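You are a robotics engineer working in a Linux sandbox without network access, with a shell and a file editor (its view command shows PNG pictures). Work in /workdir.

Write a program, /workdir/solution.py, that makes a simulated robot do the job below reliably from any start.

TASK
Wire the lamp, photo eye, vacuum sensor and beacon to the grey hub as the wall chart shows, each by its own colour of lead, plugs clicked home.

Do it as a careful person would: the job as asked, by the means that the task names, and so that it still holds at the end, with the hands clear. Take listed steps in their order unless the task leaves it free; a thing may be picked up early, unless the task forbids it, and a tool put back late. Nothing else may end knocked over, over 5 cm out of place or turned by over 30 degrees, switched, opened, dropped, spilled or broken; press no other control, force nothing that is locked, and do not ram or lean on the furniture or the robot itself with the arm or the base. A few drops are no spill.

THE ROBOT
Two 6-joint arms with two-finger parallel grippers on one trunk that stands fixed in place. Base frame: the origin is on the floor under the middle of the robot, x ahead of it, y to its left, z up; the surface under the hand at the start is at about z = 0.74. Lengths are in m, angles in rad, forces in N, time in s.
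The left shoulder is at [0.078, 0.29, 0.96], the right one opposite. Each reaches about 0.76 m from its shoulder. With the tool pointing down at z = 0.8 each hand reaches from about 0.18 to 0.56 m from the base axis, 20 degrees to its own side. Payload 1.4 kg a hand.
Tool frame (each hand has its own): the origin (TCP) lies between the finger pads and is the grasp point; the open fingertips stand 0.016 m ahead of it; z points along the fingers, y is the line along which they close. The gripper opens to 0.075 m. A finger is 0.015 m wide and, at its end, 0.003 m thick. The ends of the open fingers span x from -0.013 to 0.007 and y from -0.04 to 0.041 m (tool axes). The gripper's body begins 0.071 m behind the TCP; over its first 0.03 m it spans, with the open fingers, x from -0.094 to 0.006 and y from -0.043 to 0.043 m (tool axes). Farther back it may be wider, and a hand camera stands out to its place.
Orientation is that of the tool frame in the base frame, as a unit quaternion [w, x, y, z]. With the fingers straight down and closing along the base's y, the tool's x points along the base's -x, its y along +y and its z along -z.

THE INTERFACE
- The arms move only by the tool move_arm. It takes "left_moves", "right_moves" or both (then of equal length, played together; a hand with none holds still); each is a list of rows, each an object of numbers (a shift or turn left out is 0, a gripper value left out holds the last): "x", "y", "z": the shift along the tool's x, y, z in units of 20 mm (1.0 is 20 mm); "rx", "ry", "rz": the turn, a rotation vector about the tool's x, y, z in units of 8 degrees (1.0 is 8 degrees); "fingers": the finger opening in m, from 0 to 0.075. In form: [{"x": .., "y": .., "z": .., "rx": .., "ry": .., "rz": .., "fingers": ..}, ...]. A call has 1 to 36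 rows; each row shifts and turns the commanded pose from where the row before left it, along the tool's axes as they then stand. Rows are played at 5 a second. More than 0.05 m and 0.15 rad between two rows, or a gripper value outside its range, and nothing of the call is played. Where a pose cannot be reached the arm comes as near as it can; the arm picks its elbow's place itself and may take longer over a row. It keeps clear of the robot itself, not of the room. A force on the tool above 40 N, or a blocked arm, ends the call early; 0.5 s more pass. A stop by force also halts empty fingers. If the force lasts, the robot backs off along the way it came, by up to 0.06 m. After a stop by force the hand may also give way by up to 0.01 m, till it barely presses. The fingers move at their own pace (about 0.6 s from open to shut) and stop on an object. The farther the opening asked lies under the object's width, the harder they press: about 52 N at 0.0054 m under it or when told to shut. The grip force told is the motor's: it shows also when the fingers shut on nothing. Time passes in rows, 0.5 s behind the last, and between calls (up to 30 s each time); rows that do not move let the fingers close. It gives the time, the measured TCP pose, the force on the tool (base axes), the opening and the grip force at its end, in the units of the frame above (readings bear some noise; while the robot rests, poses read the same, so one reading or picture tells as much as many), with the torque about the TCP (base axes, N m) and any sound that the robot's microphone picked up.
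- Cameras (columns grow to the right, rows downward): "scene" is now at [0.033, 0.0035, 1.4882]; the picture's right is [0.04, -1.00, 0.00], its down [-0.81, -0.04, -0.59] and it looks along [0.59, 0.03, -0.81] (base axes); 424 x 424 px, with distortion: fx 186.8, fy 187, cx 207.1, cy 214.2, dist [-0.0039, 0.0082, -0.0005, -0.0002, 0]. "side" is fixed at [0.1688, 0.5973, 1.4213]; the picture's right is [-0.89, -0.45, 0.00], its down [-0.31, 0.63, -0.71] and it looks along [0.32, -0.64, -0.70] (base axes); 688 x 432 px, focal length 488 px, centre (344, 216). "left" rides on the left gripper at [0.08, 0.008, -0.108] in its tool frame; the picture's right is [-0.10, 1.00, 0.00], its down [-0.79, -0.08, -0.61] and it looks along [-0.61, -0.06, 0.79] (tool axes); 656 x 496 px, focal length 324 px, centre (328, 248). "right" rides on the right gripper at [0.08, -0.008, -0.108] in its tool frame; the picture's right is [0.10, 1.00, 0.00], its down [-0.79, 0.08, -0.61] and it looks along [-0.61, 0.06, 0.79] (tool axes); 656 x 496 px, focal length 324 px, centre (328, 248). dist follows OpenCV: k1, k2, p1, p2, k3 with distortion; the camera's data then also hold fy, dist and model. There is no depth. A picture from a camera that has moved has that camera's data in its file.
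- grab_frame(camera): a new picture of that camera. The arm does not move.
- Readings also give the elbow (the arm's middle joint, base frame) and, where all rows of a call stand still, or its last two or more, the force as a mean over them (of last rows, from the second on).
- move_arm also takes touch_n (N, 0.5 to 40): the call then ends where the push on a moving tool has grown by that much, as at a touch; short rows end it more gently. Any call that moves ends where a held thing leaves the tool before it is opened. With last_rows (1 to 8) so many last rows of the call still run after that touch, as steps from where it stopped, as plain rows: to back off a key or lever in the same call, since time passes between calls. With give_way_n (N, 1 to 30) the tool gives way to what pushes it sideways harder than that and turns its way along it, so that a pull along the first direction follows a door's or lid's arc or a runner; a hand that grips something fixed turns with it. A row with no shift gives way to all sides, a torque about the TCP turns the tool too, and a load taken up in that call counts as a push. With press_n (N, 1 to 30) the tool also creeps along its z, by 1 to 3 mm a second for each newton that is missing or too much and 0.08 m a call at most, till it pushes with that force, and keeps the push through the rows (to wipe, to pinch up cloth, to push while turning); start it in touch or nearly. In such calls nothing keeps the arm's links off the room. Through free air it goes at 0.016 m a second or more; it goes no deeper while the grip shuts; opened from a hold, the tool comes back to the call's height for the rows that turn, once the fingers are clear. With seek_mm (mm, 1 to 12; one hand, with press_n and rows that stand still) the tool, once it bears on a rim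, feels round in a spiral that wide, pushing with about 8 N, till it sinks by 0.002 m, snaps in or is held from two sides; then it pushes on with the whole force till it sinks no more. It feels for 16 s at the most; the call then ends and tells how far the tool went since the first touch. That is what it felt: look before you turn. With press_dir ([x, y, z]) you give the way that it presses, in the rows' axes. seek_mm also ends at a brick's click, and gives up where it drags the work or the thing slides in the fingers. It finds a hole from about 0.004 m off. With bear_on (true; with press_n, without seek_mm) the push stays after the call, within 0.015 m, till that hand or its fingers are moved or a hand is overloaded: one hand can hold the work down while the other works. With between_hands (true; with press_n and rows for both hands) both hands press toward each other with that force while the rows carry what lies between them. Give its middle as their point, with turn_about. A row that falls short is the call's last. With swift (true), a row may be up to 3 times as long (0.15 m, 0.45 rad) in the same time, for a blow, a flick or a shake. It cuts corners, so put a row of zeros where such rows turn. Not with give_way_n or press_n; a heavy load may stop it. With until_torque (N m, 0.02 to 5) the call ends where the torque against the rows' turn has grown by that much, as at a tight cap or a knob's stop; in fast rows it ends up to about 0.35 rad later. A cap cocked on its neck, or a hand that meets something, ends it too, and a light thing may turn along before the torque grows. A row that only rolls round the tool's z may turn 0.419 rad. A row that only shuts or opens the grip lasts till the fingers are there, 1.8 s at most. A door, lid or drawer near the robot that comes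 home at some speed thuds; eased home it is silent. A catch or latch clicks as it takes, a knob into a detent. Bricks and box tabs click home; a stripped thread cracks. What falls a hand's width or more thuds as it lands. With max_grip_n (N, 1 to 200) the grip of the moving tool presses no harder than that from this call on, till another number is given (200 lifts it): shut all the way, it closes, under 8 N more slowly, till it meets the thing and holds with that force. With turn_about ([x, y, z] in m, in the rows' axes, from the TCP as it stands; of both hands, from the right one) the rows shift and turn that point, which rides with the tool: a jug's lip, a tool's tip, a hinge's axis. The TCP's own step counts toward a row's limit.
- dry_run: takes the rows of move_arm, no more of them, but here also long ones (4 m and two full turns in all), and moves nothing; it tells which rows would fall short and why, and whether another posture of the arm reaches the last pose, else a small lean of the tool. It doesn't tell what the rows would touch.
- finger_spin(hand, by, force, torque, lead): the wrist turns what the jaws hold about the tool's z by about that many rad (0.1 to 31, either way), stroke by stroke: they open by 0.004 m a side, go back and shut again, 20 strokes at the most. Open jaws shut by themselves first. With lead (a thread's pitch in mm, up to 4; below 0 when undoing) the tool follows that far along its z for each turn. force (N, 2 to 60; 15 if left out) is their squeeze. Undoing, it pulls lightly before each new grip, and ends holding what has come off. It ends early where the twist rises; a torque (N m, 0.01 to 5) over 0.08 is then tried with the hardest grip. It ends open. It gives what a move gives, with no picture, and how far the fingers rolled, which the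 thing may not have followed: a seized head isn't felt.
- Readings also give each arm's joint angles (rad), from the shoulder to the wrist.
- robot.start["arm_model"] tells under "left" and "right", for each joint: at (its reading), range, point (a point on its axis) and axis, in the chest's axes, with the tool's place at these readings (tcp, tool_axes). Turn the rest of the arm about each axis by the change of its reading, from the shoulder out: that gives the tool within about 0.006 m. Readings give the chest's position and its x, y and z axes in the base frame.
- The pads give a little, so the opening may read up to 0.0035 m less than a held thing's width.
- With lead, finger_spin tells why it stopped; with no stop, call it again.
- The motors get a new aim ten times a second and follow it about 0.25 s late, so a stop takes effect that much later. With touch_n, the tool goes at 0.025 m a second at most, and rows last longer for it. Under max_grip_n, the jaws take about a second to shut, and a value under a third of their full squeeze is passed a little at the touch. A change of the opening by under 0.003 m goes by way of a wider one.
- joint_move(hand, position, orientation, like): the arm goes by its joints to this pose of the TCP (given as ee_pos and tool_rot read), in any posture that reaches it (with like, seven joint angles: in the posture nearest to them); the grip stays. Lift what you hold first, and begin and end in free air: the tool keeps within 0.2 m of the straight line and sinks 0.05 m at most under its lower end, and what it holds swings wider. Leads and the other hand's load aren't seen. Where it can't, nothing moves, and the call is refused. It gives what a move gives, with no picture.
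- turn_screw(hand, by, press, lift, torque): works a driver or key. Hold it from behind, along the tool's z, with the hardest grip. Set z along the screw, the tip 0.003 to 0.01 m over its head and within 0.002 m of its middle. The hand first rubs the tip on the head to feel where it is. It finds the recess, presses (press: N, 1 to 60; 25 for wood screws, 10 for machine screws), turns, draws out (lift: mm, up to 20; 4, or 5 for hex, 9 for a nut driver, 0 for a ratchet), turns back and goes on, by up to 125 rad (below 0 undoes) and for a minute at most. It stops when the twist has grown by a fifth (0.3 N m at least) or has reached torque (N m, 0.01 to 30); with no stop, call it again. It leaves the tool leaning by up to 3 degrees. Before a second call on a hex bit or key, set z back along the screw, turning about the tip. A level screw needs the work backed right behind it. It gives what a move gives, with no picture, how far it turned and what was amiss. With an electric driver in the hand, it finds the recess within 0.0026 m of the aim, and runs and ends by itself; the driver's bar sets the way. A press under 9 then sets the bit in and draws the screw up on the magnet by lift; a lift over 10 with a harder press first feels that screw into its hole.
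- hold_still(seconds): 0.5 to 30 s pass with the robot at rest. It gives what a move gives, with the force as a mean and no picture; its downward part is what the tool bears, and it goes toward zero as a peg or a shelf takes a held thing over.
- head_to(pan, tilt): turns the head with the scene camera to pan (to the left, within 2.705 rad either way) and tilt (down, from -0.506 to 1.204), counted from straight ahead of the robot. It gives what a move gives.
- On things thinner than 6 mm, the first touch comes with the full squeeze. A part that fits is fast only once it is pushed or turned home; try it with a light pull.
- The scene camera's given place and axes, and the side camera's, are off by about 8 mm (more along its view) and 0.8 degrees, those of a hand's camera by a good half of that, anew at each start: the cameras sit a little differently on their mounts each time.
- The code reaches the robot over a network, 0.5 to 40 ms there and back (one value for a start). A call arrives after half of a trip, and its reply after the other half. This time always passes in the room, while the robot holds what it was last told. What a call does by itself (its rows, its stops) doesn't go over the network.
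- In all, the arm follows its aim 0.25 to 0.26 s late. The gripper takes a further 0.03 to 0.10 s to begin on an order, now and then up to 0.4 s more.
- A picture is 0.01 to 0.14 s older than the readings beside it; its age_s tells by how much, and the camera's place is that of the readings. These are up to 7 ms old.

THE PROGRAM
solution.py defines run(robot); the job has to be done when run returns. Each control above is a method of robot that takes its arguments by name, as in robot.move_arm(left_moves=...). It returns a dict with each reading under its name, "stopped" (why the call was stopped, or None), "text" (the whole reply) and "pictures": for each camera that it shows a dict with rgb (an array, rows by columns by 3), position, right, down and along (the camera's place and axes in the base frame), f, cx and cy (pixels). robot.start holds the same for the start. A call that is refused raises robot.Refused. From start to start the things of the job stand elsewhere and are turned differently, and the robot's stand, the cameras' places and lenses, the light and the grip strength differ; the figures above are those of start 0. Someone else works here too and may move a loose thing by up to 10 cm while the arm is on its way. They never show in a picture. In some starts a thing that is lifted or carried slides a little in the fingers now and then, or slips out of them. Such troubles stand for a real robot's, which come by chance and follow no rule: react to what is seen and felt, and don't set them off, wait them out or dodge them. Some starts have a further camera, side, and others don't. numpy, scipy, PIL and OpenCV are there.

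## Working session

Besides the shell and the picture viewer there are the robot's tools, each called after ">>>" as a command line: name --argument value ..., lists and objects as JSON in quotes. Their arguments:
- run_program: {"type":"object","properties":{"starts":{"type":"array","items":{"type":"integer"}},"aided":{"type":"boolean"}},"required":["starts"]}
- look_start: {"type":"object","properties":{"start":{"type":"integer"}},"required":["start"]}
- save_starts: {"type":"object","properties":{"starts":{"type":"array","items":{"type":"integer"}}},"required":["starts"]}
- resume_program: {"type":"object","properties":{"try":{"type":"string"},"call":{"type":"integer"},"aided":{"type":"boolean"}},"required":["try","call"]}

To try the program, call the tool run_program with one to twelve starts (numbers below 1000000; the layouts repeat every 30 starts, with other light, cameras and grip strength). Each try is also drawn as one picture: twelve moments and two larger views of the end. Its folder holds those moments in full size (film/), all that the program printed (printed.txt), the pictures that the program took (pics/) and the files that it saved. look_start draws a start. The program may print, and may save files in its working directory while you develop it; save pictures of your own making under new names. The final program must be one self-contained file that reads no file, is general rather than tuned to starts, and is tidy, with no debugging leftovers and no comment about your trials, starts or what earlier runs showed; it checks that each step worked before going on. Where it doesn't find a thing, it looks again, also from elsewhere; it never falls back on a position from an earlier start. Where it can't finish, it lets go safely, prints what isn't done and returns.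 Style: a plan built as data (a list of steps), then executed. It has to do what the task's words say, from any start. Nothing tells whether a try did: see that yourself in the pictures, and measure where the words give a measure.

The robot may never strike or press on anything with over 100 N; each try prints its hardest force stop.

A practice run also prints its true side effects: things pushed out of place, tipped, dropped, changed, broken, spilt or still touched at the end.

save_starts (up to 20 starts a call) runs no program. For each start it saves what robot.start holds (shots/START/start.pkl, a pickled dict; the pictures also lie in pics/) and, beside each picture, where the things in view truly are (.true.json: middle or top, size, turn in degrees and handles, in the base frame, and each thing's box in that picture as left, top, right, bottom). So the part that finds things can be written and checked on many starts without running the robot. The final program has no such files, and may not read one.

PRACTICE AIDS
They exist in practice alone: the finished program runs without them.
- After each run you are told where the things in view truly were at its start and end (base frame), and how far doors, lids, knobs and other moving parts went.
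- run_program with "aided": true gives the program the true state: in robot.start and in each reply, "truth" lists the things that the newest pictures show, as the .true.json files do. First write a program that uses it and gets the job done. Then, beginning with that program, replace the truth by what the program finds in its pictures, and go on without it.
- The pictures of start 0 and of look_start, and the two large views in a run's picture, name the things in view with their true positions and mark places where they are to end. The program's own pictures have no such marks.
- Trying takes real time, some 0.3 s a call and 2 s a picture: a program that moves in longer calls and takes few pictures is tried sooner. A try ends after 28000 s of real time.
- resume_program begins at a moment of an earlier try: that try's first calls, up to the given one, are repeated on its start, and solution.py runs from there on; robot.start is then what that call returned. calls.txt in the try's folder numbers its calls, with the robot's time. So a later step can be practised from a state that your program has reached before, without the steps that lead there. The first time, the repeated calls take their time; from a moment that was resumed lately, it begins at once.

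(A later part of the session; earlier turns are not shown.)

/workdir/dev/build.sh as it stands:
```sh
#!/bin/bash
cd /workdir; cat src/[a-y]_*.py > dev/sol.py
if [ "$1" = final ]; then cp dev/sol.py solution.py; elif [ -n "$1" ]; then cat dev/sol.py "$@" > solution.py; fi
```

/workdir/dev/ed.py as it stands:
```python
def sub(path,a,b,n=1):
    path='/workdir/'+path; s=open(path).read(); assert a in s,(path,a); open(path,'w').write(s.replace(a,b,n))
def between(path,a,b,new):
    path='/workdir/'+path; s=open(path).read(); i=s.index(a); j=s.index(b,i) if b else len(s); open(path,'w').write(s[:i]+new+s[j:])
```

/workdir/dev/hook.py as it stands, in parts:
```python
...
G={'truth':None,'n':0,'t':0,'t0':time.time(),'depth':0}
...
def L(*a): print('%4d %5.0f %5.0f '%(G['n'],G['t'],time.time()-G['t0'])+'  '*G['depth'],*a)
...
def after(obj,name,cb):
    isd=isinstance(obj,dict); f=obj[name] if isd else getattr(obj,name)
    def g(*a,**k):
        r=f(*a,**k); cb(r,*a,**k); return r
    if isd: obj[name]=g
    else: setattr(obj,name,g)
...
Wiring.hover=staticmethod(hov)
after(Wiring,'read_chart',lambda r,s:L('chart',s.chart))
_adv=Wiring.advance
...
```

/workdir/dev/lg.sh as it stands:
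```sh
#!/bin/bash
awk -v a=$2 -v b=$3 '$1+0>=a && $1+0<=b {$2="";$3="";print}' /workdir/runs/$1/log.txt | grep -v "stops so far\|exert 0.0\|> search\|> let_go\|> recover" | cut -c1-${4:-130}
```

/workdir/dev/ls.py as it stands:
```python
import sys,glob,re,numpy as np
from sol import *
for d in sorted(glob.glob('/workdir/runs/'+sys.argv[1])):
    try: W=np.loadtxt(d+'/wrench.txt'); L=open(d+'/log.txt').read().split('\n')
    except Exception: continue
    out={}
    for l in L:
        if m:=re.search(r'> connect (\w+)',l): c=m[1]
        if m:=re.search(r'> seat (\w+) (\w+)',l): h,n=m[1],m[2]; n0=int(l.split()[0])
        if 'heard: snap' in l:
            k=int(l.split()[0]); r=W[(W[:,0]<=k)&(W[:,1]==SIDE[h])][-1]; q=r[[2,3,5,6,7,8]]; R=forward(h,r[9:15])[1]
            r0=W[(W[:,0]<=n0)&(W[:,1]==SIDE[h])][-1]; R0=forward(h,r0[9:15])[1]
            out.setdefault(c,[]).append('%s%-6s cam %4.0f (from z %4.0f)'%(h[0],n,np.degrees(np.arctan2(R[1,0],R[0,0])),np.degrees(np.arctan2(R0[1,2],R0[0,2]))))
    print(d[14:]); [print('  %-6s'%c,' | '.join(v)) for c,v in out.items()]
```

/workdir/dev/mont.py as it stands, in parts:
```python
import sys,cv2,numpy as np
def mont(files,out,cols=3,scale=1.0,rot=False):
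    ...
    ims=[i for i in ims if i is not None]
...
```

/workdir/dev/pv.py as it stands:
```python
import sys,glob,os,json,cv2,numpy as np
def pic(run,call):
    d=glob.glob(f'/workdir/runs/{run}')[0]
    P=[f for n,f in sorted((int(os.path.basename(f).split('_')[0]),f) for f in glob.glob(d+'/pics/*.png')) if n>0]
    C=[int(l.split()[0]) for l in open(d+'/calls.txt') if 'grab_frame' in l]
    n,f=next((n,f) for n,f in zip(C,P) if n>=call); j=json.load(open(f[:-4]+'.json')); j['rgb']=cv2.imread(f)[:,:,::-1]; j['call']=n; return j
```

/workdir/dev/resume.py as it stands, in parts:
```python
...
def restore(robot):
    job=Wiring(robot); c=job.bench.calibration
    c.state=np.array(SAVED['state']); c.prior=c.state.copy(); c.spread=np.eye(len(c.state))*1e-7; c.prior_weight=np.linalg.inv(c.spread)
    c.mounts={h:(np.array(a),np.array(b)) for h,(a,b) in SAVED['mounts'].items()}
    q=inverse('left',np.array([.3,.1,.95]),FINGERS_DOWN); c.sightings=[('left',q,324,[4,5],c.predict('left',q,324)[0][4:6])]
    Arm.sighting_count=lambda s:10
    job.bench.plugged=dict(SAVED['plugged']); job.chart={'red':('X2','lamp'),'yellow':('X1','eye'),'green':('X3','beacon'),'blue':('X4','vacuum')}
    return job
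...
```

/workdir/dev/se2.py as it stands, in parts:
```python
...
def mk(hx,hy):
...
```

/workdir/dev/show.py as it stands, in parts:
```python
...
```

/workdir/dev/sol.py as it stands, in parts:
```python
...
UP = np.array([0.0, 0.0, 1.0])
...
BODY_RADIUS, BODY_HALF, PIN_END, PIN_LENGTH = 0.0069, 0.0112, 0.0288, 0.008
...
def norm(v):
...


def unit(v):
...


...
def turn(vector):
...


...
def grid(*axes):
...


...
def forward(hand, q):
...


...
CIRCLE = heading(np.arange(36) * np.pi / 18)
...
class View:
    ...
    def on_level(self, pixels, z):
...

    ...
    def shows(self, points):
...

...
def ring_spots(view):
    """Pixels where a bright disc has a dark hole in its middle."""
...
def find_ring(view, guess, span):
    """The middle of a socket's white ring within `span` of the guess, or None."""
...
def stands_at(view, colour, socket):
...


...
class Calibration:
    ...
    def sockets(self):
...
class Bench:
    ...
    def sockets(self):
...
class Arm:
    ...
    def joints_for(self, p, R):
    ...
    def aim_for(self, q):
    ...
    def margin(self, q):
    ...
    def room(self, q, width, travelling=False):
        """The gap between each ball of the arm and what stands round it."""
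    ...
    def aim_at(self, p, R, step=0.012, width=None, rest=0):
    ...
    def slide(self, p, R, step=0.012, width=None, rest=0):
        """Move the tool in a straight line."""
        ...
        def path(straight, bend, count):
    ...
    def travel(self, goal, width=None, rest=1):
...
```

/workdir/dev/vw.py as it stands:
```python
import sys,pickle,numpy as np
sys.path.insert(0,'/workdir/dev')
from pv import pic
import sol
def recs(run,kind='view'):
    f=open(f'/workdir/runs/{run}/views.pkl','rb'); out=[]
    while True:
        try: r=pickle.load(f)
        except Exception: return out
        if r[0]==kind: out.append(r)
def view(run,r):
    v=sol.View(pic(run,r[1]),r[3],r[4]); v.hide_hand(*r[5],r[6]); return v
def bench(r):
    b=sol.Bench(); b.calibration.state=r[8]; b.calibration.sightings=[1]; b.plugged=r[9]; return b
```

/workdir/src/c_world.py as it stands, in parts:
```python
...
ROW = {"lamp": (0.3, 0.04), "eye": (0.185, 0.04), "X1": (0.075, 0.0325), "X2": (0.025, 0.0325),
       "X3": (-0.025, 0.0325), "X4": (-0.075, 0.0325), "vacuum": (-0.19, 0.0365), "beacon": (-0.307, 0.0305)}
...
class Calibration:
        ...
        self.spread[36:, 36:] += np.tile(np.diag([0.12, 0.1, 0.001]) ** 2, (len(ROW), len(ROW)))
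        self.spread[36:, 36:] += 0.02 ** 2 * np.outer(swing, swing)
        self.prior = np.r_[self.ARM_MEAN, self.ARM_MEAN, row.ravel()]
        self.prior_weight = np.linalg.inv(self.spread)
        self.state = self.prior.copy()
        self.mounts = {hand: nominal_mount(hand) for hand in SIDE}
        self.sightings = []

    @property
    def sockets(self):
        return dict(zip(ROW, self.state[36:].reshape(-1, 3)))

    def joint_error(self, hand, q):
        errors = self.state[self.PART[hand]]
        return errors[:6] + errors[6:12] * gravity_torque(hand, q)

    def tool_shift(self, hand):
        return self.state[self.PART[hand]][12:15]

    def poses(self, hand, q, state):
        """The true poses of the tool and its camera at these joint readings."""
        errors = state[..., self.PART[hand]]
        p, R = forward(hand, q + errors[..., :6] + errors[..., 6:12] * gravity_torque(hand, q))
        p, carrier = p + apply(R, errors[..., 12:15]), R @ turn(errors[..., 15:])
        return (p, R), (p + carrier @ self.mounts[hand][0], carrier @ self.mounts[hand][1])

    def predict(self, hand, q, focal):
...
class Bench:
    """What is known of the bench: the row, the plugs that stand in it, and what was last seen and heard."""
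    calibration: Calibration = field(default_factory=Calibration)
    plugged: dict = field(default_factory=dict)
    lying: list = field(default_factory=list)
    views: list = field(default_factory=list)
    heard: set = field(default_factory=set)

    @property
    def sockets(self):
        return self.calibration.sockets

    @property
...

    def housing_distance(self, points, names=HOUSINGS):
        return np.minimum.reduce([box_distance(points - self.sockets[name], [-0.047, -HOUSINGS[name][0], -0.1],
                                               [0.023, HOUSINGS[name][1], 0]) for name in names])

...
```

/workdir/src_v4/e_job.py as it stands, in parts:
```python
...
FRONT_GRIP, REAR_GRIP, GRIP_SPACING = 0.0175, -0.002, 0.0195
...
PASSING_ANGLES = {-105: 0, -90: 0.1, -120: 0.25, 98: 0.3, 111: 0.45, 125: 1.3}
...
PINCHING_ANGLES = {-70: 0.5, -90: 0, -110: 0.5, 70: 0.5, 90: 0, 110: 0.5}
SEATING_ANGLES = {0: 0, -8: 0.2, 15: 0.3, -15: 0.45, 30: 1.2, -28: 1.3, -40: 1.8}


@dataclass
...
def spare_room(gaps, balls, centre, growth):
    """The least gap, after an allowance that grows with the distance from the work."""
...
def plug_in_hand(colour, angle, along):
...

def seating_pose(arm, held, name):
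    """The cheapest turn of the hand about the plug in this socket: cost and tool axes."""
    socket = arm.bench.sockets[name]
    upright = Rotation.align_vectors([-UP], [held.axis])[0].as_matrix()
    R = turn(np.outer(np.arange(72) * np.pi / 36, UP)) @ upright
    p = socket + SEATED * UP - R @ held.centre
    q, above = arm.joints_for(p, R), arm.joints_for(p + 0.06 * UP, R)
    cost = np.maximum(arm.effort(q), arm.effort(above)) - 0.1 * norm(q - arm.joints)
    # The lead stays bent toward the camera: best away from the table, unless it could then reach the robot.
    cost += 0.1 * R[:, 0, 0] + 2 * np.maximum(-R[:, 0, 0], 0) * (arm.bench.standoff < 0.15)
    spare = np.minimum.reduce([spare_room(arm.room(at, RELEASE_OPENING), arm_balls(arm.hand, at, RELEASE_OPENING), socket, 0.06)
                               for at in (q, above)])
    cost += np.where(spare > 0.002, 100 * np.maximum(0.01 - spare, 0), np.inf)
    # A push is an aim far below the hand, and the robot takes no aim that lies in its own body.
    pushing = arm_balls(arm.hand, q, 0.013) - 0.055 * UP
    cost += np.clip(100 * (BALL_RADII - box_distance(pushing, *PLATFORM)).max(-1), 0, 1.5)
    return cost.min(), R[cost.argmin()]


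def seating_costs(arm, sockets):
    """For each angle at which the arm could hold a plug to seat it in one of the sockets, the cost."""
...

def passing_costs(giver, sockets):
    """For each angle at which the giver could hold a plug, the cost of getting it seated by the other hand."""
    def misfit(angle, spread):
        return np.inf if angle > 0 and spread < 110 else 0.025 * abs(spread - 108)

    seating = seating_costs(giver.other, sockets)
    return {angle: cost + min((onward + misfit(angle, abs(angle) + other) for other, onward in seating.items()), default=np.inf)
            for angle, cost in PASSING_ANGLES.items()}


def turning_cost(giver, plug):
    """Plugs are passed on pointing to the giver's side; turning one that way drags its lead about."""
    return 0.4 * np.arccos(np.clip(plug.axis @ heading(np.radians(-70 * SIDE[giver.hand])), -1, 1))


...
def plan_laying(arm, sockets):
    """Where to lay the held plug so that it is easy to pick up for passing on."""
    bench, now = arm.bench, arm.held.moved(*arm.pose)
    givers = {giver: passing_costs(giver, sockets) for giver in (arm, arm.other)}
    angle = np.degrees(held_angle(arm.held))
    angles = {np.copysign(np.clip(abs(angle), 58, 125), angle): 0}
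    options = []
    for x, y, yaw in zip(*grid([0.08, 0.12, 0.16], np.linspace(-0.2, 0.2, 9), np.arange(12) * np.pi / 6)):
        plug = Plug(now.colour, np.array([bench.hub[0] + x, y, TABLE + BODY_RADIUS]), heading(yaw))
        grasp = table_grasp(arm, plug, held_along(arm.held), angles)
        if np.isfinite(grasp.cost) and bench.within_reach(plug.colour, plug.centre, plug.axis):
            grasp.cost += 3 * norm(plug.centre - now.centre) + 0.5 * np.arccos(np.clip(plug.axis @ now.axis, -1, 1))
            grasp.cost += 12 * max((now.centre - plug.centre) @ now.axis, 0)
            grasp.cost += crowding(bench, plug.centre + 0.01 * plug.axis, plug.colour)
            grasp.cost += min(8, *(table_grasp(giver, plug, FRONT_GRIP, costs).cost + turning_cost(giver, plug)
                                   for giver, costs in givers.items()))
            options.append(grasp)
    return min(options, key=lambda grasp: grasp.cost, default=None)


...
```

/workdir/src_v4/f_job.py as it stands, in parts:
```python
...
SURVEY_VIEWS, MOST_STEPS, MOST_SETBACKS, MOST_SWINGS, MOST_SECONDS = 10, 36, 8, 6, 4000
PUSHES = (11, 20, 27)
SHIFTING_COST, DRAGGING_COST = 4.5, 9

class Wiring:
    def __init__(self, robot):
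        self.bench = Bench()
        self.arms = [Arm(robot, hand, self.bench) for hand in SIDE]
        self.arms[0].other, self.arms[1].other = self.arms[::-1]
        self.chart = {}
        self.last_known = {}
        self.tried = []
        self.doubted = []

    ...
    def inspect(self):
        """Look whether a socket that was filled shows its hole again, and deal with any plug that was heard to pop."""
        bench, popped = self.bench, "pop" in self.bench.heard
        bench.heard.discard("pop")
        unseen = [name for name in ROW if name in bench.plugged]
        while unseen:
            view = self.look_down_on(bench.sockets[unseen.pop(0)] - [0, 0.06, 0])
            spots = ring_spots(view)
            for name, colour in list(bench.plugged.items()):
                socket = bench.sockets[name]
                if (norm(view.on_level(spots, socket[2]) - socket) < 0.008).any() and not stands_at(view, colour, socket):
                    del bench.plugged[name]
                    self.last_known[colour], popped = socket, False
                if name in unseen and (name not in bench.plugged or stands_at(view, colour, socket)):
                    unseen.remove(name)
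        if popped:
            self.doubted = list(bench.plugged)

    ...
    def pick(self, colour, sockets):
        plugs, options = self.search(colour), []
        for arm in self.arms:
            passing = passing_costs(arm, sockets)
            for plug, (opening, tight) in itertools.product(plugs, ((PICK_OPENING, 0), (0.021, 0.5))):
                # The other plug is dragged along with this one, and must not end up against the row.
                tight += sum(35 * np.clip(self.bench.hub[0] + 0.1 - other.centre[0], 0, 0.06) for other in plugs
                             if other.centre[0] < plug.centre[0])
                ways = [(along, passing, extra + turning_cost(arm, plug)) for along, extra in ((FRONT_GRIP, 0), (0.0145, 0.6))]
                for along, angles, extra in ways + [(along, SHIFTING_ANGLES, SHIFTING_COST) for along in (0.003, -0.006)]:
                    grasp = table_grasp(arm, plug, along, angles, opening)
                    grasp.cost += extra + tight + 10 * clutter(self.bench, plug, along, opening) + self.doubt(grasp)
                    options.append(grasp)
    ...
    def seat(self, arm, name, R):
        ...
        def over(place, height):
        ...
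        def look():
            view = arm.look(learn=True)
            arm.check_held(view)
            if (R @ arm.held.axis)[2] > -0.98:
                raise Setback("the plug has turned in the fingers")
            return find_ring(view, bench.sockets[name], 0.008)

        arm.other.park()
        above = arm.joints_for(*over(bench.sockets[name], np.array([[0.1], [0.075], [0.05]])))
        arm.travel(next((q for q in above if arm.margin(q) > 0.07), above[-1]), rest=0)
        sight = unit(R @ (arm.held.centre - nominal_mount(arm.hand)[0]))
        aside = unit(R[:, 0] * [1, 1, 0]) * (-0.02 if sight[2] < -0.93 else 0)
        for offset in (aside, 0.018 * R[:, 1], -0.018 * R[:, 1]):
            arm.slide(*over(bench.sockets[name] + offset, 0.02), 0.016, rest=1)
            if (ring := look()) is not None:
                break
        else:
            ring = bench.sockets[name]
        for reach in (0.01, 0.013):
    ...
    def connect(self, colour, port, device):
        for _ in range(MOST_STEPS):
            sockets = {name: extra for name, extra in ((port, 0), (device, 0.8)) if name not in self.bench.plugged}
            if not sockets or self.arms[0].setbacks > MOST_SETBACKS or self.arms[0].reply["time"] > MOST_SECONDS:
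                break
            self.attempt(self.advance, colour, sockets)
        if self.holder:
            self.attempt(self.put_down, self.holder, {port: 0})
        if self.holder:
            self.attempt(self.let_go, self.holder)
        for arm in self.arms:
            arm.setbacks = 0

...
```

```bash
cd /workdir && dev/lg.sh 030_start61 353 470 150 | grep -v "fit share\|exert" | head -70; python3 dev/show.py 030_start61 4 0.7 355 366 372 376 384 387 398 402 412 416 420 428
```

```text
353   > connect green X3 beacon
353   > pick green {'X3': 0, 'beacon': 0.8}
356   seen gg [0.41 0.115 0.747] yaw -95 [0.369 0.119 0.747] yaw -94
356   grasp left cost 3.1 s 17.5 open 27 a -105 roll 0 [0.369 0.119 0.747]
363   grip left w 12.9 F [ 0.2 -0.3 0.8] at [0.367 0.101 0.757] z [ 0.01 0.26 -0.97]
365   held left a -106.7 s 16.5 off -2.2 w 12.9
365   > pass_over left [0.193 0.548 1.723 1.202 0.812 1.107] -0.003 -0.140 [-0.866 0.5 0. ]
367   held left a -105.9 s 16.7 off -2.3 w 12.9
379   grip right w 12.9 F [1.1 2.2 0. ] at [0.316 0.067 0.93 ] z [ 0.42 0.66 -0.62]
382   > seat right beacon .
385   held right a -8.9 s -3.2 off -0.6 w 12.9
387   held right a -8.5 s -2.6 off -0.7 w 12.9
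393   TEXT ['heard: snap']
397   > pick green {'X3': 0}
400   seen g [ 0.34 -0.083 0.747] yaw 44
400   grasp left cost 2.4 s 17.5 open 27 a -105 roll 0 [ 0.34 -0.083 0.747]
411   grip left w 12.9 F [ 0.4 -0.5 2.1] at [ 0.356 -0.072 0.759] z [-0.19 -0.18 -0.97]
413   held left a -105.4 s 18.7 off -3.0 w 12.9
413   > pass_over left [0.569 0.653 1.542 0.806 0.749 1.452] -0.002 -0.140 [-0.707 0.707 0. ]
415   held left a -105.1 s 19.1 off -2.3 w 12.9
426   grip right w 12.9 F [-0.7 -1.3 0. ] at [ 0.312 -0.09 0.919] z [ 0.56 0.55 -0.62]
429   > seat right X3 .
432   held right a -8.8 s -2.4 off 0.6 w 12.9
434   held right a -9.3 s -3.0 off 0.7 w 12.9
453   held right a -9.1 s -2.7 off 0.8 w 12.9
469   > put_down right {'X3': 0}
```

View /tmp/m.png

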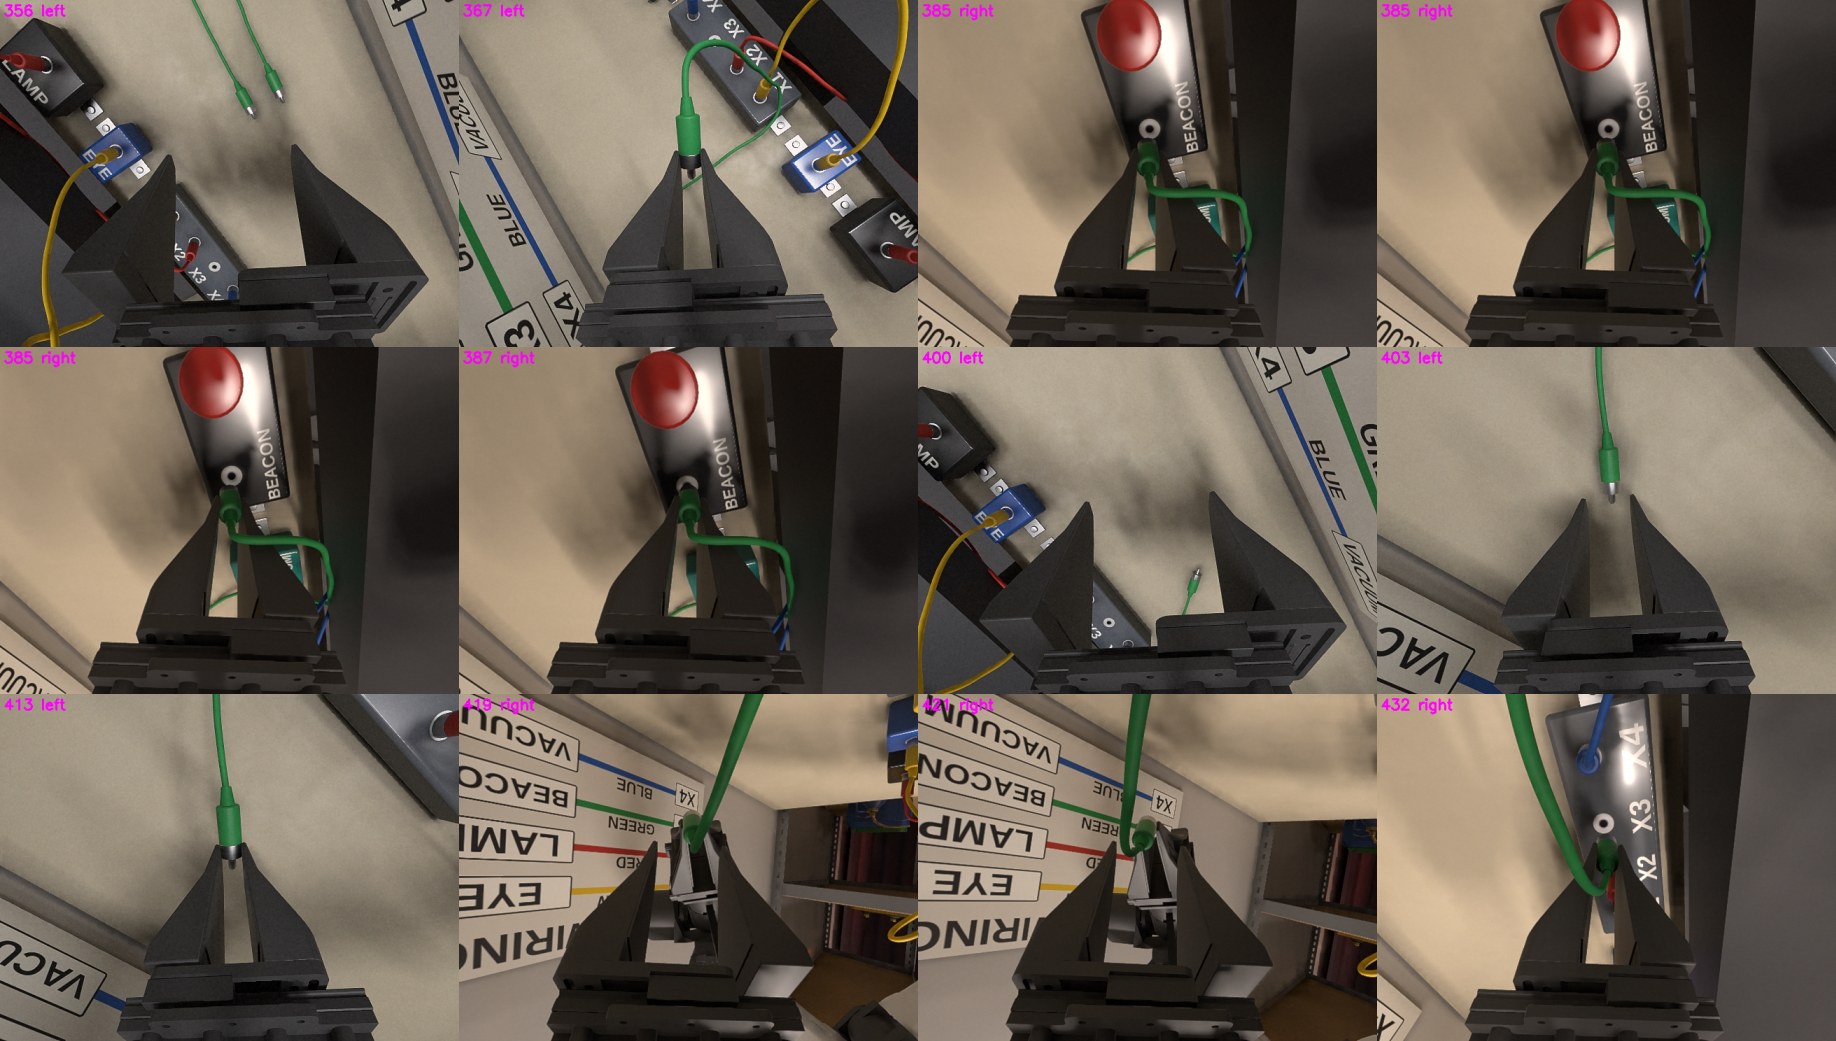

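```bash
cd /workdir/dev && ./build.sh && cat > t5.py <<'E'
from vw import *
from sol import *
for run in sys.argv[1:]:
    n=m=hit=0
    for r in recs(run):
        if not r[9]: continue
        b=bench(r); v=view(run,r); sp=ring_spots(v)
        for name,s in b.sockets.items():
            if v.shows(s+0.01*CIRCLE).all() and unit(v.place-s)[2]>0.5:
                d=norm(v.on_level(sp,s[2])-s).min(initial=1)
                if name in b.plugged:
                    n+=1
                    if d<0.008: print(run,r[1],name,round(d*1000,1),stands_at(v,b.plugged[name],s),find_ring(v,s,0.006) is not None)
                else: m+=1; hit+=d<0.008
    print(run,'plugged views',n,'open views',m,'hit',hit)
E
python3 t5.py 030_start61 017_start34 018_start58 & python3 t5.py 030_start70 018_start47; wait
```

```text
030_start70 plugged views 78 open views 63 hit 51
018_start47 plugged views 125 open views 157 hit 108
030_start61 687 lamp 2.2 True True
030_start61 plugged views 294 open views 34 hit 22
017_start34 plugged views 86 open views 76 hit 57
018_start58 plugged views 84 open views 77 hit 59
```

```bash
cd /workdir/dev && cat > e.py <<'E'
from ed import *
import re
C,E_,F='src/c_world.py','src/e_job.py','src/f_job.py'
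sub(C,'''    plugged: dict = field(default_factory=dict)
''','''    chart: dict = field(default_factory=dict)
    plugged: dict = field(default_factory=dict)
''')
sub(C,'''    def housing_distance(''','''    @property
    def cramped(self):
        """Whether a loop of lead that falls toward the robot can come to rest on it."""
        return self.standoff < 0.155

    def span(self, name):
        """The way from a socket to the one that it is to be wired to."""
        ends = next(ends for ends in self.chart.values() if name in ends)
        return sum(self.sockets[end] - self.sockets[name] for end in ends)

    def housing_distance(''')
sub(E_,'''def seating_pose(''','''def lead_bearing(span, R):
    """A lead leaves the hand toward the camera: the angle of that from the wall's side, by way of its other socket."""
    return (np.arctan2(np.sign(span[1]) * R[..., 1, 0], R[..., 0, 0]) - 0.35) % (2 * np.pi) + 0.35


def seating_pose(''')
between(E_,'''    # The lead stays bent toward''','''    spare = np.minimum.reduce([spare_room(arm.room(at''','''    if arm.bench.cramped:
        bearing = lead_bearing(arm.bench.span(name), R)
        least = bearing[np.isfinite(cost)].min(initial=np.pi)
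        cost += 0.4 * abs(bearing - TRAILING) + np.maximum(bearing - 2, 0) + 4 * np.clip(least - 1.6, 0, 0.6)
    else:
        cost += 0.1 * R[:, 0, 0]
''')
sub(E_,'''SEATING_ANGLES = {0: 0, -8: 0.2, 15: 0.3, -15: 0.45, 30: 1.2, -28: 1.3, -40: 1.8}
''','''SEATING_ANGLES = {0: 0, -8: 0.2, 15: 0.3, -15: 0.45, 30: 1.2, -28: 1.3, -40: 1.8}
TRAILING = 0.7
''')
between(E_,'def passing_costs(','def turning_cost(','''def plan_trailing(arm, name, R):
    """Postures that bring the plug to its socket from the wall's side, turned so that the lead trails on that side."""
    socket, span = arm.bench.sockets[name], arm.bench.span(name)
    axes = turn(np.outer(np.sign(span[1]) * np.linspace(0, TRAILING - lead_bearing(span, R), 30), UP)) @ R
    postures = []
    for offset in (0.25 * span + [0.14, 0, 0.1], [0.02, 0, 0.1], [0, 0, 0.04]):
        q = arm.joints_for(socket + offset + PIN_END * UP - axes @ arm.held.centre, axes)
        postures += list(q[(arm.margin(q) > 0.1) & (arm.room(q, arm.width).min(-1) > 0.008)][-1:])
    return postures


def passing_costs(arms, sockets):
    """For each giver and angle at which it could hold a plug, the extra cost of getting it seated by the other hand."""
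    def misfit(angle, spread):
        return np.inf if angle > 0 and spread < 110 else 0.025 * abs(spread - 108)

    table = []
    for giver in arms:
        seating = seating_costs(giver.other, sockets).items()
        table.append([cost + min((onward + misfit(angle, abs(angle) + other) for other, onward in seating), default=np.inf)
                      for angle, cost in PASSING_ANGLES.items()])
    return {giver: dict(zip(PASSING_ANGLES, costs - np.min(table, initial=10))) for giver, costs in zip(arms, table)}


''')
sub(E_,'''    givers = {giver: passing_costs(giver, sockets) for giver in (arm, arm.other)}
''','''    givers = passing_costs((arm, arm.other), sockets)
''')
sub(F,'''        for arm in self.arms:
            passing = passing_costs(arm, sockets)
''','''        for arm, passing in passing_costs(self.arms, sockets).items():
''')
sub(F,'SHIFTING_COST, DRAGGING_COST = 4.5, 9','SHIFTING_COST, DRAGGING_COST = 4.3, 8.8')
sub(F,'''        self.chart = {}
''','')
s=open('/workdir/'+F).read().replace('self.chart','self.bench.chart'); open('/workdir/'+F,'w').write(s)
sub(F,'''        arm.travel(next((q for q in above if arm.margin(q) > 0.07), above[-1]), rest=0)
''','''        if bench.cramped and len(trailing := plan_trailing(arm, name, R)) == 3:
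            arm.travel(trailing[0], rest=0)
            arm.travel(trailing[1], rest=0)
            arm.aim_at(*arm.aim_for(trailing[2]))
            arm.slide(*over(bench.sockets[name], 0.04))
        else:
            arm.travel(next((q for q in above if arm.margin(q) > 0.07), above[-1]), rest=0)
''')
sub(F,'''        for _ in range(MOST_STEPS):
            sockets = {name: extra for name, extra in ((port, 0), (device, 0.8)) if name not in self.bench.plugged}
''','''        reluctance = {device: 0, port: 3.5} if self.bench.cramped else {port: 0, device: 0.8}
        for _ in range(MOST_STEPS):
            sockets = {name: extra for name, extra in reluctance.items() if name not in self.bench.plugged}
''')
sub(F,''' < 0.008).any() and not stands_at(view, colour, socket):''',''' < 0.008).any():''')
sub('dev/hook.py',"L('chart',s.chart)","L('chart',s.bench.chart)")
sub('dev/resume.py',"job.chart=","job.bench.chart=")
E
python3 e.py && ./build.sh && python3 names.py; cat > se5.py <<'E'
from se2 import *
for hx,hy in ((0.2,0.045),(0.205,-0.028),(0.22,0.074),(0.24,0.1),(0.26,0.03),(0.28,-0.08),(0.31,0.12)):
    job=mk(hx,hy); b=job.bench; b.chart={'red':('X2','lamp'),'yellow':('X1','eye'),'green':('X3','beacon'),'blue':('X4','vacuum')}
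    print('hub',hx,hy)
    for name in ROW:
        out=[]
        for arm in job.arms:
            c=seating_costs(arm,{name:0})
            if not c: out.append(' '*36); continue
            a=min(c,key=c.get); arm.held=plug_in_hand(None,np.radians(a),REAR_GRIP); R=seating_pose(arm,arm.held,name)[1]
            T=plan_trailing(arm,name,R)
            out.append(('%s %.1f a%3d b %3.0f tr '%(arm.hand[0],c[a],a,np.degrees(lead_bearing(b.span(name),R)))+' '.join('%3.0f'%np.degrees(lead_bearing(b.span(name),forward(arm.hand,q)[1])) for q in T)).ljust(36))
        print('%7s'%name,' | '.join(out))
E
python3 se5.py
```

```text
1847 lines; longest 129
hub 0.2 0.045
   lamp l 1.5 a-15 b 120 tr  57  40          |                                     
    eye l 1.3 a -8 b 135 tr  76  73          | r 7.1 a-28 b 220 tr 214             
     X1 l 1.3 a-15 b 125 tr  40  40          | r 4.1 a-15 b 140 tr 119 130         
     X2 l 1.3 a-15 b 125 tr  40  43          | r 3.9 a-15 b 135 tr 119 125         
     X3 l 3.3 a-15 b 125 tr 110 116          | r 1.5 a-15 b 125 tr  40             
     X4 l 3.8 a-15 b 130 tr 111 121          | r 1.3 a-15 b 125 tr  40  61         
 vacuum l 2.9 a -8 b 190 tr 174              | r 1.6 a-15 b 125 tr  90  93         
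 beacon l 7.9 a-40 b 225 tr 225              | r 3.2 a-28 b 170 tr  71  67         
hub 0.205 -0.028
   lamp l 1.0 a -8 b 125 tr  75  58          | r 8.4 a-40 b 225 tr 225             
    eye l 1.1 a-15 b 115 tr  87  89          | r 2.5 a 30 b  25 tr  40  40         
     X1 l 1.1 a-15 b 115 tr  40  43          | r 3.8 a-15 b 130 tr 111 124         
     X2 l 1.3 a-15 b 120 tr  40  73          | r 3.3 a-15 b 125 tr 110 116         
     X3 l 3.8 a-15 b 130 tr 118 124          | r 1.1 a-15 b 115 tr  40  43         
     X4 l 4.0 a-15 b 135 tr 119 128 135      | r 1.1 a-15 b 115 tr  40  40         
 vacuum l 6.7 a-15 b 220 tr 214              | r 1.1 a-15 b 115 tr  76  69         
 beacon                                      | r 3.2 a-28 b 170 tr  58  40         
hub 0.22 0.074
   lamp l 0.4 a  0 b  90 tr  59  40  40      |                                     
    eye l 0.4 a  0 b  90 tr  75  69  69      | r 8.2 a-40 b 225 tr 225             
     X1 l 0.4 a  0 b  90 tr  40  40  40      | r 4.1 a-15 b 135 tr 128 132         
     X2 l 0.4 a  0 b  90 tr  40  40  40      | r 3.9 a-15 b 135 tr 125 128         
     X3 l 2.5 a-15 b 120 tr 106 109 112      | r 0.7 a 15 b  80 tr  40  40  40     
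     X4 l 3.2 a -8 b 125 tr 110 119 122      | r 0.4 a  0 b  90 tr  40  40  40     
 vacuum l 1.3 a 30 b  40 tr  40  40          | r 1.6 a-15 b 105 tr  92  96  98     
 beacon l 3.2 a 30 b  50 tr  45              | r 2.7 a-15 b 180 tr  79  64  93     
hub 0.24 0.1
   lamp l 0.3 a  0 b  70 tr  56  40  40      |                                     
    eye l 0.3 a  0 b  70 tr  69  61  60      |                                     
     X1 l 0.3 a  0 b  70 tr  44  40  40      | r 3.8 a -8 b 140 tr 130 133         
     X2 l 0.3 a  0 b  70 tr  43  40  40      | r 3.7 a -8 b 135 tr 125 128         
     X3 l 2.0 a-15 b 115 tr 102 102 105      | r 0.4 a 15 b  40 tr  40  40  40     
     X4 l 2.5 a-15 b 120 tr 103 109 112      | r 0.3 a  0 b  70 tr  40  40  40     
 vacuum l 0.4 a 15 b  40 tr  40  40          | r 1.6 a-15 b 110 tr  96 100 103     
 beacon l 1.8 a 30 b  50 tr  40              | r 2.6 a-15 b 180 tr  84  74  74     
hub 0.26 0.03
   lamp l 0.2 a  0 b  60 tr  50  48          |                                     
    eye l 0.4 a  0 b  90 tr  80  80  81      | r 1.7 a 30 b  70 tr  48             
     X1 l 0.1 a  0 b  45 tr  40  40  40      | r 3.4 a  0 b 135 tr 125 128         
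     X2 l 0.1 a  0 b  45 tr  40  40  40      | r 3.2 a -8 b 130 tr 118 121         
     X3 l 2.5 a-15 b 120 tr 106 109 112      | r 0.1 a  0 b  45 tr  40  40  40     
     X4 l 2.9 a-15 b 125 tr 107 116 119      | r 0.1 a  0 b  45 tr  40  40  40     
 vacuum l 1.2 a 15 b  45 tr  40              | r 0.7 a -8 b 100 tr  86  88  90     
 beacon                                      | r 1.4 a 15 b  80 tr  76  77         
hub 0.28 -0.08
   lamp l 0.4 a  0 b  90 tr  85  78  78      | r 1.6 a 30 b  85 tr  85  59         
    eye l 1.1 a  0 b 110 tr  96 100 103      | r 0.4 a 15 b  40 tr  40  40         
     X1 l 0.1 a  0 b  40 tr  40  40  40      | r 2.2 a -8 b 120 tr 103 112 112     
     X2 l 0.1 a  0 b  40 tr  40  40  40      | r 1.7 a -8 b 115 tr 102 105 107     
     X3 l 3.2 a -8 b 130 tr 121 124          | r 0.1 a  0 b  40 tr  40  40         
     X4 l 3.6 a -8 b 135 tr 125 125          | r 0.1 a  0 b  40 tr  40  40         
 vacuum                                      | r 0.3 a  0 b  75 tr  71  65  65     
 beacon                                      | r 1.2 a 15 b  75 tr  67  50  49     
hub 0.31 0.12
   lamp l 0.1 a  0 b  45 tr  40  40          |                                     
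    eye l 0.3 a  0 b  65 tr  58  58          |                                     
     X1 l 0.2 a  0 b  45 tr  40  40          | r 4.4 a-28 b 125 tr 122 122         
     X2 l 0.1 a  0 b  40 tr  40  40          | r 3.2 a -8 b 130 tr 121 124         
     X3 l 1.0 a -8 b 105 tr  96  96  98      | r 0.1 a  0 b  40 tr  40             
     X4 l 1.6 a-15 b 110 tr  96 100 103      | r 0.1 a  0 b  40 tr  40  40         
 vacuum l 0.1 a  0 b  40 tr  40  40          | r 1.3 a -8 b 110 tr  96 100 100     
 beacon l 1.5 a 30 b  70 tr  49              | r 2.6 a -8 b 190 tr  87  81  81     
```

```bash
cd /workdir/dev && cat > e.py <<'E'
from ed import *
C,E_,F='src/c_world.py','src/e_job.py','src/f_job.py'
between(E_,'def plan_trailing(','def passing_costs(','''def trailing_posture(arm, name, R, offset):
    """The posture with the pin at this offset from its socket that turns the lead farthest toward the wall, or None."""
    span = arm.bench.span(name)
    axes = turn(np.outer(np.sign(span[1]) * np.linspace(TRAILING - lead_bearing(span, R), 0, 30), UP)) @ R
    q = arm.joints_for(arm.bench.sockets[name] + offset + PIN_END * UP - axes @ arm.held.centre, axes)
    return next(iter(q[(arm.margin(q) > 0.1) & (arm.room(q, 0.013).min(-1) > 0.008)]), None)


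''')
between(F,'''        if bench.cramped and len(trailing''','''        sight = unit(R @''','''        above = next((q for q in above if arm.margin(q) > 0.07), above[-1])
        if bench.cramped:
            behind, high, low = (trailing_posture(arm, name, R, offset)
                                 for offset in (0.25 * bench.span(name) + [0.14, 0, 0.1], [0.02, 0, 0.1], 0.04 * UP))
            if behind is not None:
                arm.travel(behind, rest=0)
            arm.travel(above if high is None else high, rest=0)
            if low is not None:
                arm.aim_at(*arm.aim_for(low))
                arm.slide(*over(bench.sockets[name], 0.04))
        else:
            arm.travel(above, rest=0)
''')
sub('dev/se5.py',"T=plan_trailing(arm,name,R)","T=[trailing_posture(arm,name,R,o) for o in (0.25 * b.span(name) + [0.14, 0, 0.1], [0.02, 0, 0.1], 0.04 * UP)]")
sub('dev/se5.py',"[1])) for q in T","[1])) if q is not None else ' - ' for q in T")
E
python3 e.py && ./build.sh && python3 se5.py | grep -e hub -e ' - '; grep -n side ../runs/030_start61/calls.txt | head -3; ls ../runs/030_start61/pics | head -5; sed -n 74,79p ../runs/030_start61/calls.txt | cut -c1-100
```

```text
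hub 0.2 0.045
    eye l 1.3 a -8 b 135 tr  76  73  79      | r 7.1 a-28 b 220 tr  -   -  214     
     X3 l 3.3 a-15 b 125 tr 110 116 119      | r 1.5 a-15 b 125 tr  40  -  107     
 vacuum l 2.9 a -8 b 190 tr  -   -  174      | r 1.6 a-15 b 125 tr  90  93  96     
 beacon l 7.9 a-40 b 225 tr  -  225 219      | r 3.2 a-28 b 170 tr  71  63 121     
hub 0.205 -0.028
   lamp l 1.0 a -8 b 125 tr  75  58  66      | r 8.4 a-40 b 225 tr  -   -  225     
    eye l 1.1 a-15 b 115 tr  87  89  92      | r 2.5 a 30 b  25 tr  -   40  40     
 vacuum l 6.7 a-15 b 220 tr  -   -  214      | r 1.1 a-15 b 115 tr  76  69  76     
hub 0.22 0.074
    eye l 0.4 a  0 b  90 tr  75  69  69      | r 8.2 a-40 b 225 tr  -   -  225     
     X1 l 0.4 a  0 b  90 tr  40  40  40      | r 4.1 a-15 b 135 tr  -  128 132     
     X2 l 0.4 a  0 b  90 tr  40  40  40      | r 3.9 a-15 b 135 tr  -  125 128     
 vacuum l 1.3 a 30 b  40 tr  -   40  40      | r 1.6 a-15 b 105 tr  92  96  98     
 beacon l 3.2 a 30 b  50 tr  -   -   45      | r 2.7 a-15 b 180 tr  79  64  69     
hub 0.24 0.1
     X1 l 0.3 a  0 b  70 tr  44  40  40      | r 3.8 a -8 b 140 tr  -  130 133     
     X2 l 0.3 a  0 b  70 tr  43  40  40      | r 3.7 a -8 b 135 tr  -  125 128     
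 vacuum l 0.4 a 15 b  40 tr  -   40  40      | r 1.6 a-15 b 110 tr  96 100 103     
 beacon l 1.8 a 30 b  50 tr  -   -   40      | r 2.6 a-15 b 180 tr  84  74  74     
hub 0.26 0.03
   lamp l 0.2 a  0 b  60 tr  -   50  48      |                                     
    eye l 0.4 a  0 b  90 tr  80  80  81      | r 1.7 a 30 b  70 tr  -   -   48     
     X1 l 0.1 a  0 b  45 tr  40  40  40      | r 3.4 a  0 b 135 tr  -  125 128     
     X2 l 0.1 a  0 b  45 tr  40  40  40      | r 3.2 a -8 b 130 tr  -  118 121     
 vacuum l 1.2 a 15 b  45 tr  -   -   40      | r 0.7 a -8 b 100 tr  86  88  90     
 beacon                                      | r 1.4 a 15 b  80 tr  -   76  77     
hub 0.28 -0.08
   lamp l 0.4 a  0 b  90 tr  85  78  78      | r 1.6 a 30 b  85 tr  -   85  59     
    eye l 1.1 a  0 b 110 tr  96 100 103      | r 0.4 a 15 b  40 tr  -   40  40     
     X3 l 3.2 a -8 b 130 tr  -  121 124      | r 0.1 a  0 b  40 tr  -   40  40     
     X4 l 3.6 a -8 b 135 tr  -  125 125      | r 0.1 a  0 b  40 tr  -   40  40     
hub 0.31 0.12
   lamp l 0.1 a  0 b  45 tr  -   40  40      |                                     
    eye l 0.3 a  0 b  65 tr  -   58  58      |                                     
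     X1 l 0.2 a  0 b  45 tr  -   40  40      | r 4.4 a-28 b 125 tr  -  122 122     
     X2 l 0.1 a  0 b  40 tr  -   40  40      | r 3.2 a -8 b 130 tr  -  121 124     
     X3 l 1.0 a -8 b 105 tr  96  96  98      | r 0.1 a  0 b  40 tr  -   -   40     
     X4 l 1.6 a-15 b 110 tr  96 100 103      | r 0.1 a  0 b  40 tr  -   40  40     
 vacuum l 0.1 a  0 b  40 tr  -   40  40      | r 1.3 a -8 b 110 tr  96 100 100     
 beacon l 1.5 a 30 b  70 tr  -   -   49      | r 2.6 a -8 b 190 tr  87  81  81     
000_left.json
000_left.png
000_right.json
000_right.png
000_scene.json
74 114.9 s grab_frame
75 117.6 s move_arm
76 120.5 s move_arm
77 120.5 s grab_frame
78 123.9 s move_arm
79 123.9 s grab_frame
```

```bash
cd /workdir/dev && cat > e.py <<'E'
from ed import *
C,E_,F='src/c_world.py','src/e_job.py','src/f_job.py'
between(E_,'def trailing_posture(','def passing_costs(','''def plan_approach(arm, name, R):
    """Postures that bring the plug over its socket; if cramped, from the wall's side, with the lead trailing there."""
    span, cramped = arm.bench.span(name), arm.bench.cramped
    axes = turn(np.outer(cramped * np.sign(span[1]) * np.linspace(TRAILING - lead_bearing(span, R), 0, 30), UP)) @ R
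    behind, high, low = grid([0.14, 0.1, 0.06], span[1] / 4, [0.1, 0.08]), grid(0, 0, [0.1, 0.075, 0.05]), grid(0, 0, 0.04)
    for offsets in (behind, high, low) if cramped else (high,):
        pins = arm.bench.sockets[name] + np.transpose(offsets)[:, None]
        q = arm.joints_for(pins + PIN_END * UP - axes @ arm.held.centre, axes)
        yield from q[(arm.margin(q) > 0.07) & (arm.room(q, 0.013).min(-1) > 0.008)][:1]


''')
between(F,'''        above = arm.joints_for(*over(''','''        sight = unit(R @''','''        for posture in plan_approach(arm, name, R):
            arm.travel(posture, rest=0)
        arm.slide(*over(bench.sockets[name], 0.04), 0.016)
''')
sub('dev/se5.py',"T=[trailing_posture(arm,name,R,o) for o in (0.25 * b.span(name) + [0.14, 0, 0.1], [0.02, 0, 0.1], 0.04 * UP)]","T=list(plan_approach(arm,name,R)); T+=[None]*(3-len(T))")
E
python3 e.py && ./build.sh && python3 se5.py | grep -e hub -e ' - '; ls ../runs/030_start61/pics | grep side | head -2; cat >> hook.py <<'E'
def side():
    if 'side' in G['job'].arms[0].robot.start['pictures'] or G.get('side'):
        try: G['job'].arms[0].robot.grab_frame(camera='side')
        except Exception: pass
SIDEPICS=False
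after(Wiring,'seat',lambda *a: SIDEPICS and side())
E
python3 mkres.py 030_start61 77 "G['side']=1; job.execute([s for c in ('red','yellow','blue','green') for s in (('connect',c,*job.bench.chart[c]),('secure',False))]); job.loops_on_robot(); job.stand_clear()"; echo 'SIDEPICS=True' >> /tmp/saved.py; cd ..; dev/build.sh dev/hook.py dev/resume.py /tmp/saved.py
```

```text
hub 0.2 0.045
 vacuum l 2.9 a -8 b 190 tr 185 169  -       | r 1.6 a-15 b 125 tr  87  93  93     
hub 0.205 -0.028
 vacuum l 6.7 a-15 b 220 tr 220 214  -       | r 1.1 a-15 b 115 tr  74  76  76     
hub 0.22 0.074
    eye l 0.4 a  0 b  90 tr  73  68  68      | r 8.2 a-40 b 225 tr 225 225  -      
hub 0.24 0.1
     X1 l 0.3 a  0 b  70 tr  43  40  40      | r 3.8 a -8 b 140 tr 130 130  -      
     X2 l 0.3 a  0 b  70 tr  41  40  40      | r 3.7 a -8 b 135 tr 128 128  -      
hub 0.26 0.03
   lamp l 0.2 a  0 b  60 tr  46  46  -       |                                     
 vacuum l 1.2 a 15 b  45 tr  40  40  -       | r 0.7 a -8 b 100 tr  83  88  88     
 beacon                                      | r 1.4 a 15 b  80 tr  74  74  -      
hub 0.28 -0.08
     X3 l 3.2 a -8 b 130 tr 121 121  -       | r 0.1 a  0 b  40 tr  40  40  40     
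     X4 l 3.6 a -8 b 135 tr 125 125  -       | r 0.1 a  0 b  40 tr  40  40  40     
hub 0.31 0.12
   lamp l 0.1 a  0 b  45 tr  40  40  -       |                                     
     X1 l 0.2 a  0 b  45 tr  45  40  40      | r 4.4 a-28 b 125 tr 122 122  -      
     X2 l 0.1 a  0 b  40 tr  40  40  -       | r 3.2 a -8 b 130 tr 121 121  -      
000_side.json
000_side.png
```

>>> resume_program --try "030_start61" --call 77

```text
start 61: the program ran to its end; ended at 1288 s after 848 calls; force stops 0; side effects: red lead is still touched; green lead is still touched; picture: runs/031_start61/film.png
truly, at the start (base frame, m): yellow lead middle [0.299, -0.244, 0.742]; yellow plug middle [0.337, -0.114, 0.747], turned -24.0 degrees; yellow plug middle [0.295, -0.109, 0.747], turned -109.0 degrees; red lead middle [0.343, 0.211, 0.742]; red plug middle [0.333, 0.076, 0.747], turned 134.0 degrees; red plug middle [0.292, 0.086, 0.747], turned 16.0 degrees; green lead middle [0.42, 0.247, 0.742]; green plug middle [0.43, 0.113, 0.747], turned 168.0 degrees; green plug middle [0.389, 0.116, 0.747], turned 17.0 degrees; blue lead middle [0.452, -0.166, 0.742]; blue plug middle [0.427, -0.033, 0.747], turned 7.0 degrees; blue plug middle [0.387, -0.047, 0.747], turned -149.0 degrees
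truly, at the end (base frame, m): yellow lead middle [0.259, 0.058, 0.799]; yellow plug middle [0.225, 0.154, 0.797], turned -73.0 degrees; yellow plug middle [0.224, 0.046, 0.789], turned 22.0 degrees; red lead middle [0.166, 0.128, 0.859]; red plug middle [0.225, -0.004, 0.789], turned 50.0 degrees; red plug middle [0.225, 0.27, 0.796], turned 64.0 degrees; green lead middle [0.176, -0.195, 0.8]; green plug middle [0.225, -0.055, 0.788], turned 79.0 degrees; green plug middle [0.225, -0.338, 0.786], turned 35.0 degrees; blue lead middle [0.241, -0.145, 0.799]; blue plug middle [0.225, -0.22, 0.792], turned -63.0 degrees; blue plug middle [0.225, -0.105, 0.788], turned -61.0 degrees
```

```bash
cd /workdir && python3 dev/sm.py '031_*' | cut -c1-300; cd dev; python3 ls.py '031_*'; grep "on robot" ../runs/031_*/log.txt; cat rp.py; ls ../runs/031_*/pics | grep side
```

```text
031_start61 
  0 red: Pr111 H Sllam.* Pr-105 H SlX2.* 
  101 yellow: Pr-105 H Sleye.. !150:[plug has turned in fingers] Sleye.... !195:[plug does not click home in eye] DOWN Pr-120 H Sleye !243:[plug has turned in fingers] Sleye.... !284:[plug does not click home in eye] DOWN Pl-90 H Sreye <328 right hand out of reach, approached as far as the >. <329 r
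  577 blue: P DRAGr90/s0.0 Pl125 H Srvac.* Pl-90 H SrX4.* 
  705 green: Pl-105 H Srbea.* Pr-70/s3.0 DOWN Pl-105 H SrX3.* 
  END 848 calls 1288s real 2644s missing [] 
031_start61
  red    llamp   cam -118 (from z  -90) | lX2     cam  117 (from z  -62)
  yellow leye    cam -112 (from z  -89) | lX1     cam  112 (from z -104)
  blue   rvacuum cam  119 (from z   88) | rX4     cam -112 (from z   63)
  green  rbeacon cam  174 (from z   39) | rX3     cam -151 (from z   60)
 846  1282  2629  on robot ('red', array([186., 241., 860.])) ('red', array([186.,  10., 845.])) ('green', array([186., -69., 840.])) ('green', array([186., -69., 840.]))
import glob,cv2,os,sys
from mont import mont
from vw import *
run=sys.argv[1]
P=sorted((f for f in glob.glob('/workdir/runs/%s/pics/*.png'%run) if 'left' in f or 'right' in f),key=lambda f:int(os.path.basename(f).split('_')[0]))
R=recs(run); P=P[-len(R):]; ims=[]
for i in eval(sys.argv[4]):
    if i>=len(P): break
    im=cv2.imread(P[i]); cv2.putText(im,'%d %s %s'%(R[i][1],R[i][2],R[i][3].round(2)),(5,22),0,.7,(255,0,255),2); ims.append(im)
mont(ims,'/tmp/m.png',int(sys.argv[2]),float(sys.argv[3]))
157_side.json
157_side.png
209_side.json
209_side.png
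631_side.json
631_side.png
709_side.json
709_side.png
786_side.json
786_side.png
841_side.json
841_side.png
890_side.json
890_side.png
970_side.json
970_side.png
```

```bash
cd /workdir && python3 dev/sm.py '031_*' | sed -n 3p; ls runs/031_*/pics/*.png | wc -l; grep -c grab_frame runs/031_*/calls.txt; head -3 runs/031_*/calls.txt;  cd dev; cat mont.py pv.py; python3 - <<'E'
import cv2,glob,os
from mont import mont
P=sorted(glob.glob('/workdir/runs/031_*/pics/*side.png'),key=lambda f:int(os.path.basename(f).split('_')[0]))
ims=[cv2.resize(cv2.imread(f)[90:400,230:640],None,fx=1.6,fy=1.6,interpolation=cv2.INTER_CUBIC) for f in P]
mont(ims,'/tmp/m.png',4,0.75)
E
```

```text
  101 yellow: Pr-105 H Sleye.. !150:[plug has turned in fingers] Sleye.... !195:[plug does not click home in eye] DOWN Pr-120 H Sleye !243:[plug has turned in fingers] Sleye.... !284:[plug does not click home in eye] DOWN Pl-90 H Sreye <328 right hand out of reach, approached as far as the >. <329 right hand out of reach, approached as far as the > <332 right hand out of reach, approached as far as the >. <333 right hand out of reach, approached as far as the > <345 right hand out of reach, approached as far as the
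141
174
1 1.8 s move_arm
2 5.3 s move_arm
3 5.3 s grab_frame
import sys,cv2,numpy as np
def mont(files,out,cols=3,scale=1.0,rot=False):
    ims=[cv2.imread(f) if isinstance(f,str) else f for f in files]
    ims=[i for i in ims if i is not None]
    if rot: ims=[i[::-1,::-1].copy() for i in ims]
    ims=[cv2.resize(i,None,fx=scale,fy=scale,interpolation=cv2.INTER_AREA if scale<1 else cv2.INTER_CUBIC) for i in ims]
    h=max(i.shape[0] for i in ims);w=max(i.shape[1] for i in ims)
    rows=(len(ims)+cols-1)//cols
    M=np.zeros((rows*h,cols*w,3),np.uint8)
    for k,i in enumerate(ims):
        M[k//cols*h:k//cols*h+i.shape[0],k%cols*w:k%cols*w+i.shape[1]]=i
    cv2.imwrite(out,M)
if __name__=='__main__':
    mont(sys.argv[4:],sys.argv[1],int(sys.argv[2]),float(sys.argv[3]))
import sys,glob,os,json,cv2,numpy as np
def pic(run,call):
    d=glob.glob(f'/workdir/runs/{run}')[0]
    P=[f for n,f in sorted((int(os.path.basename(f).split('_')[0]),f) for f in glob.glob(d+'/pics/*.png')) if n>0]
    C=[int(l.split()[0]) for l in open(d+'/calls.txt') if 'grab_frame' in l]
    n,f=next((n,f) for n,f in zip(C,P) if n>=call); j=json.load(open(f[:-4]+'.json')); j['rgb']=cv2.imread(f)[:,:,::-1]; j['call']=n; return j
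```

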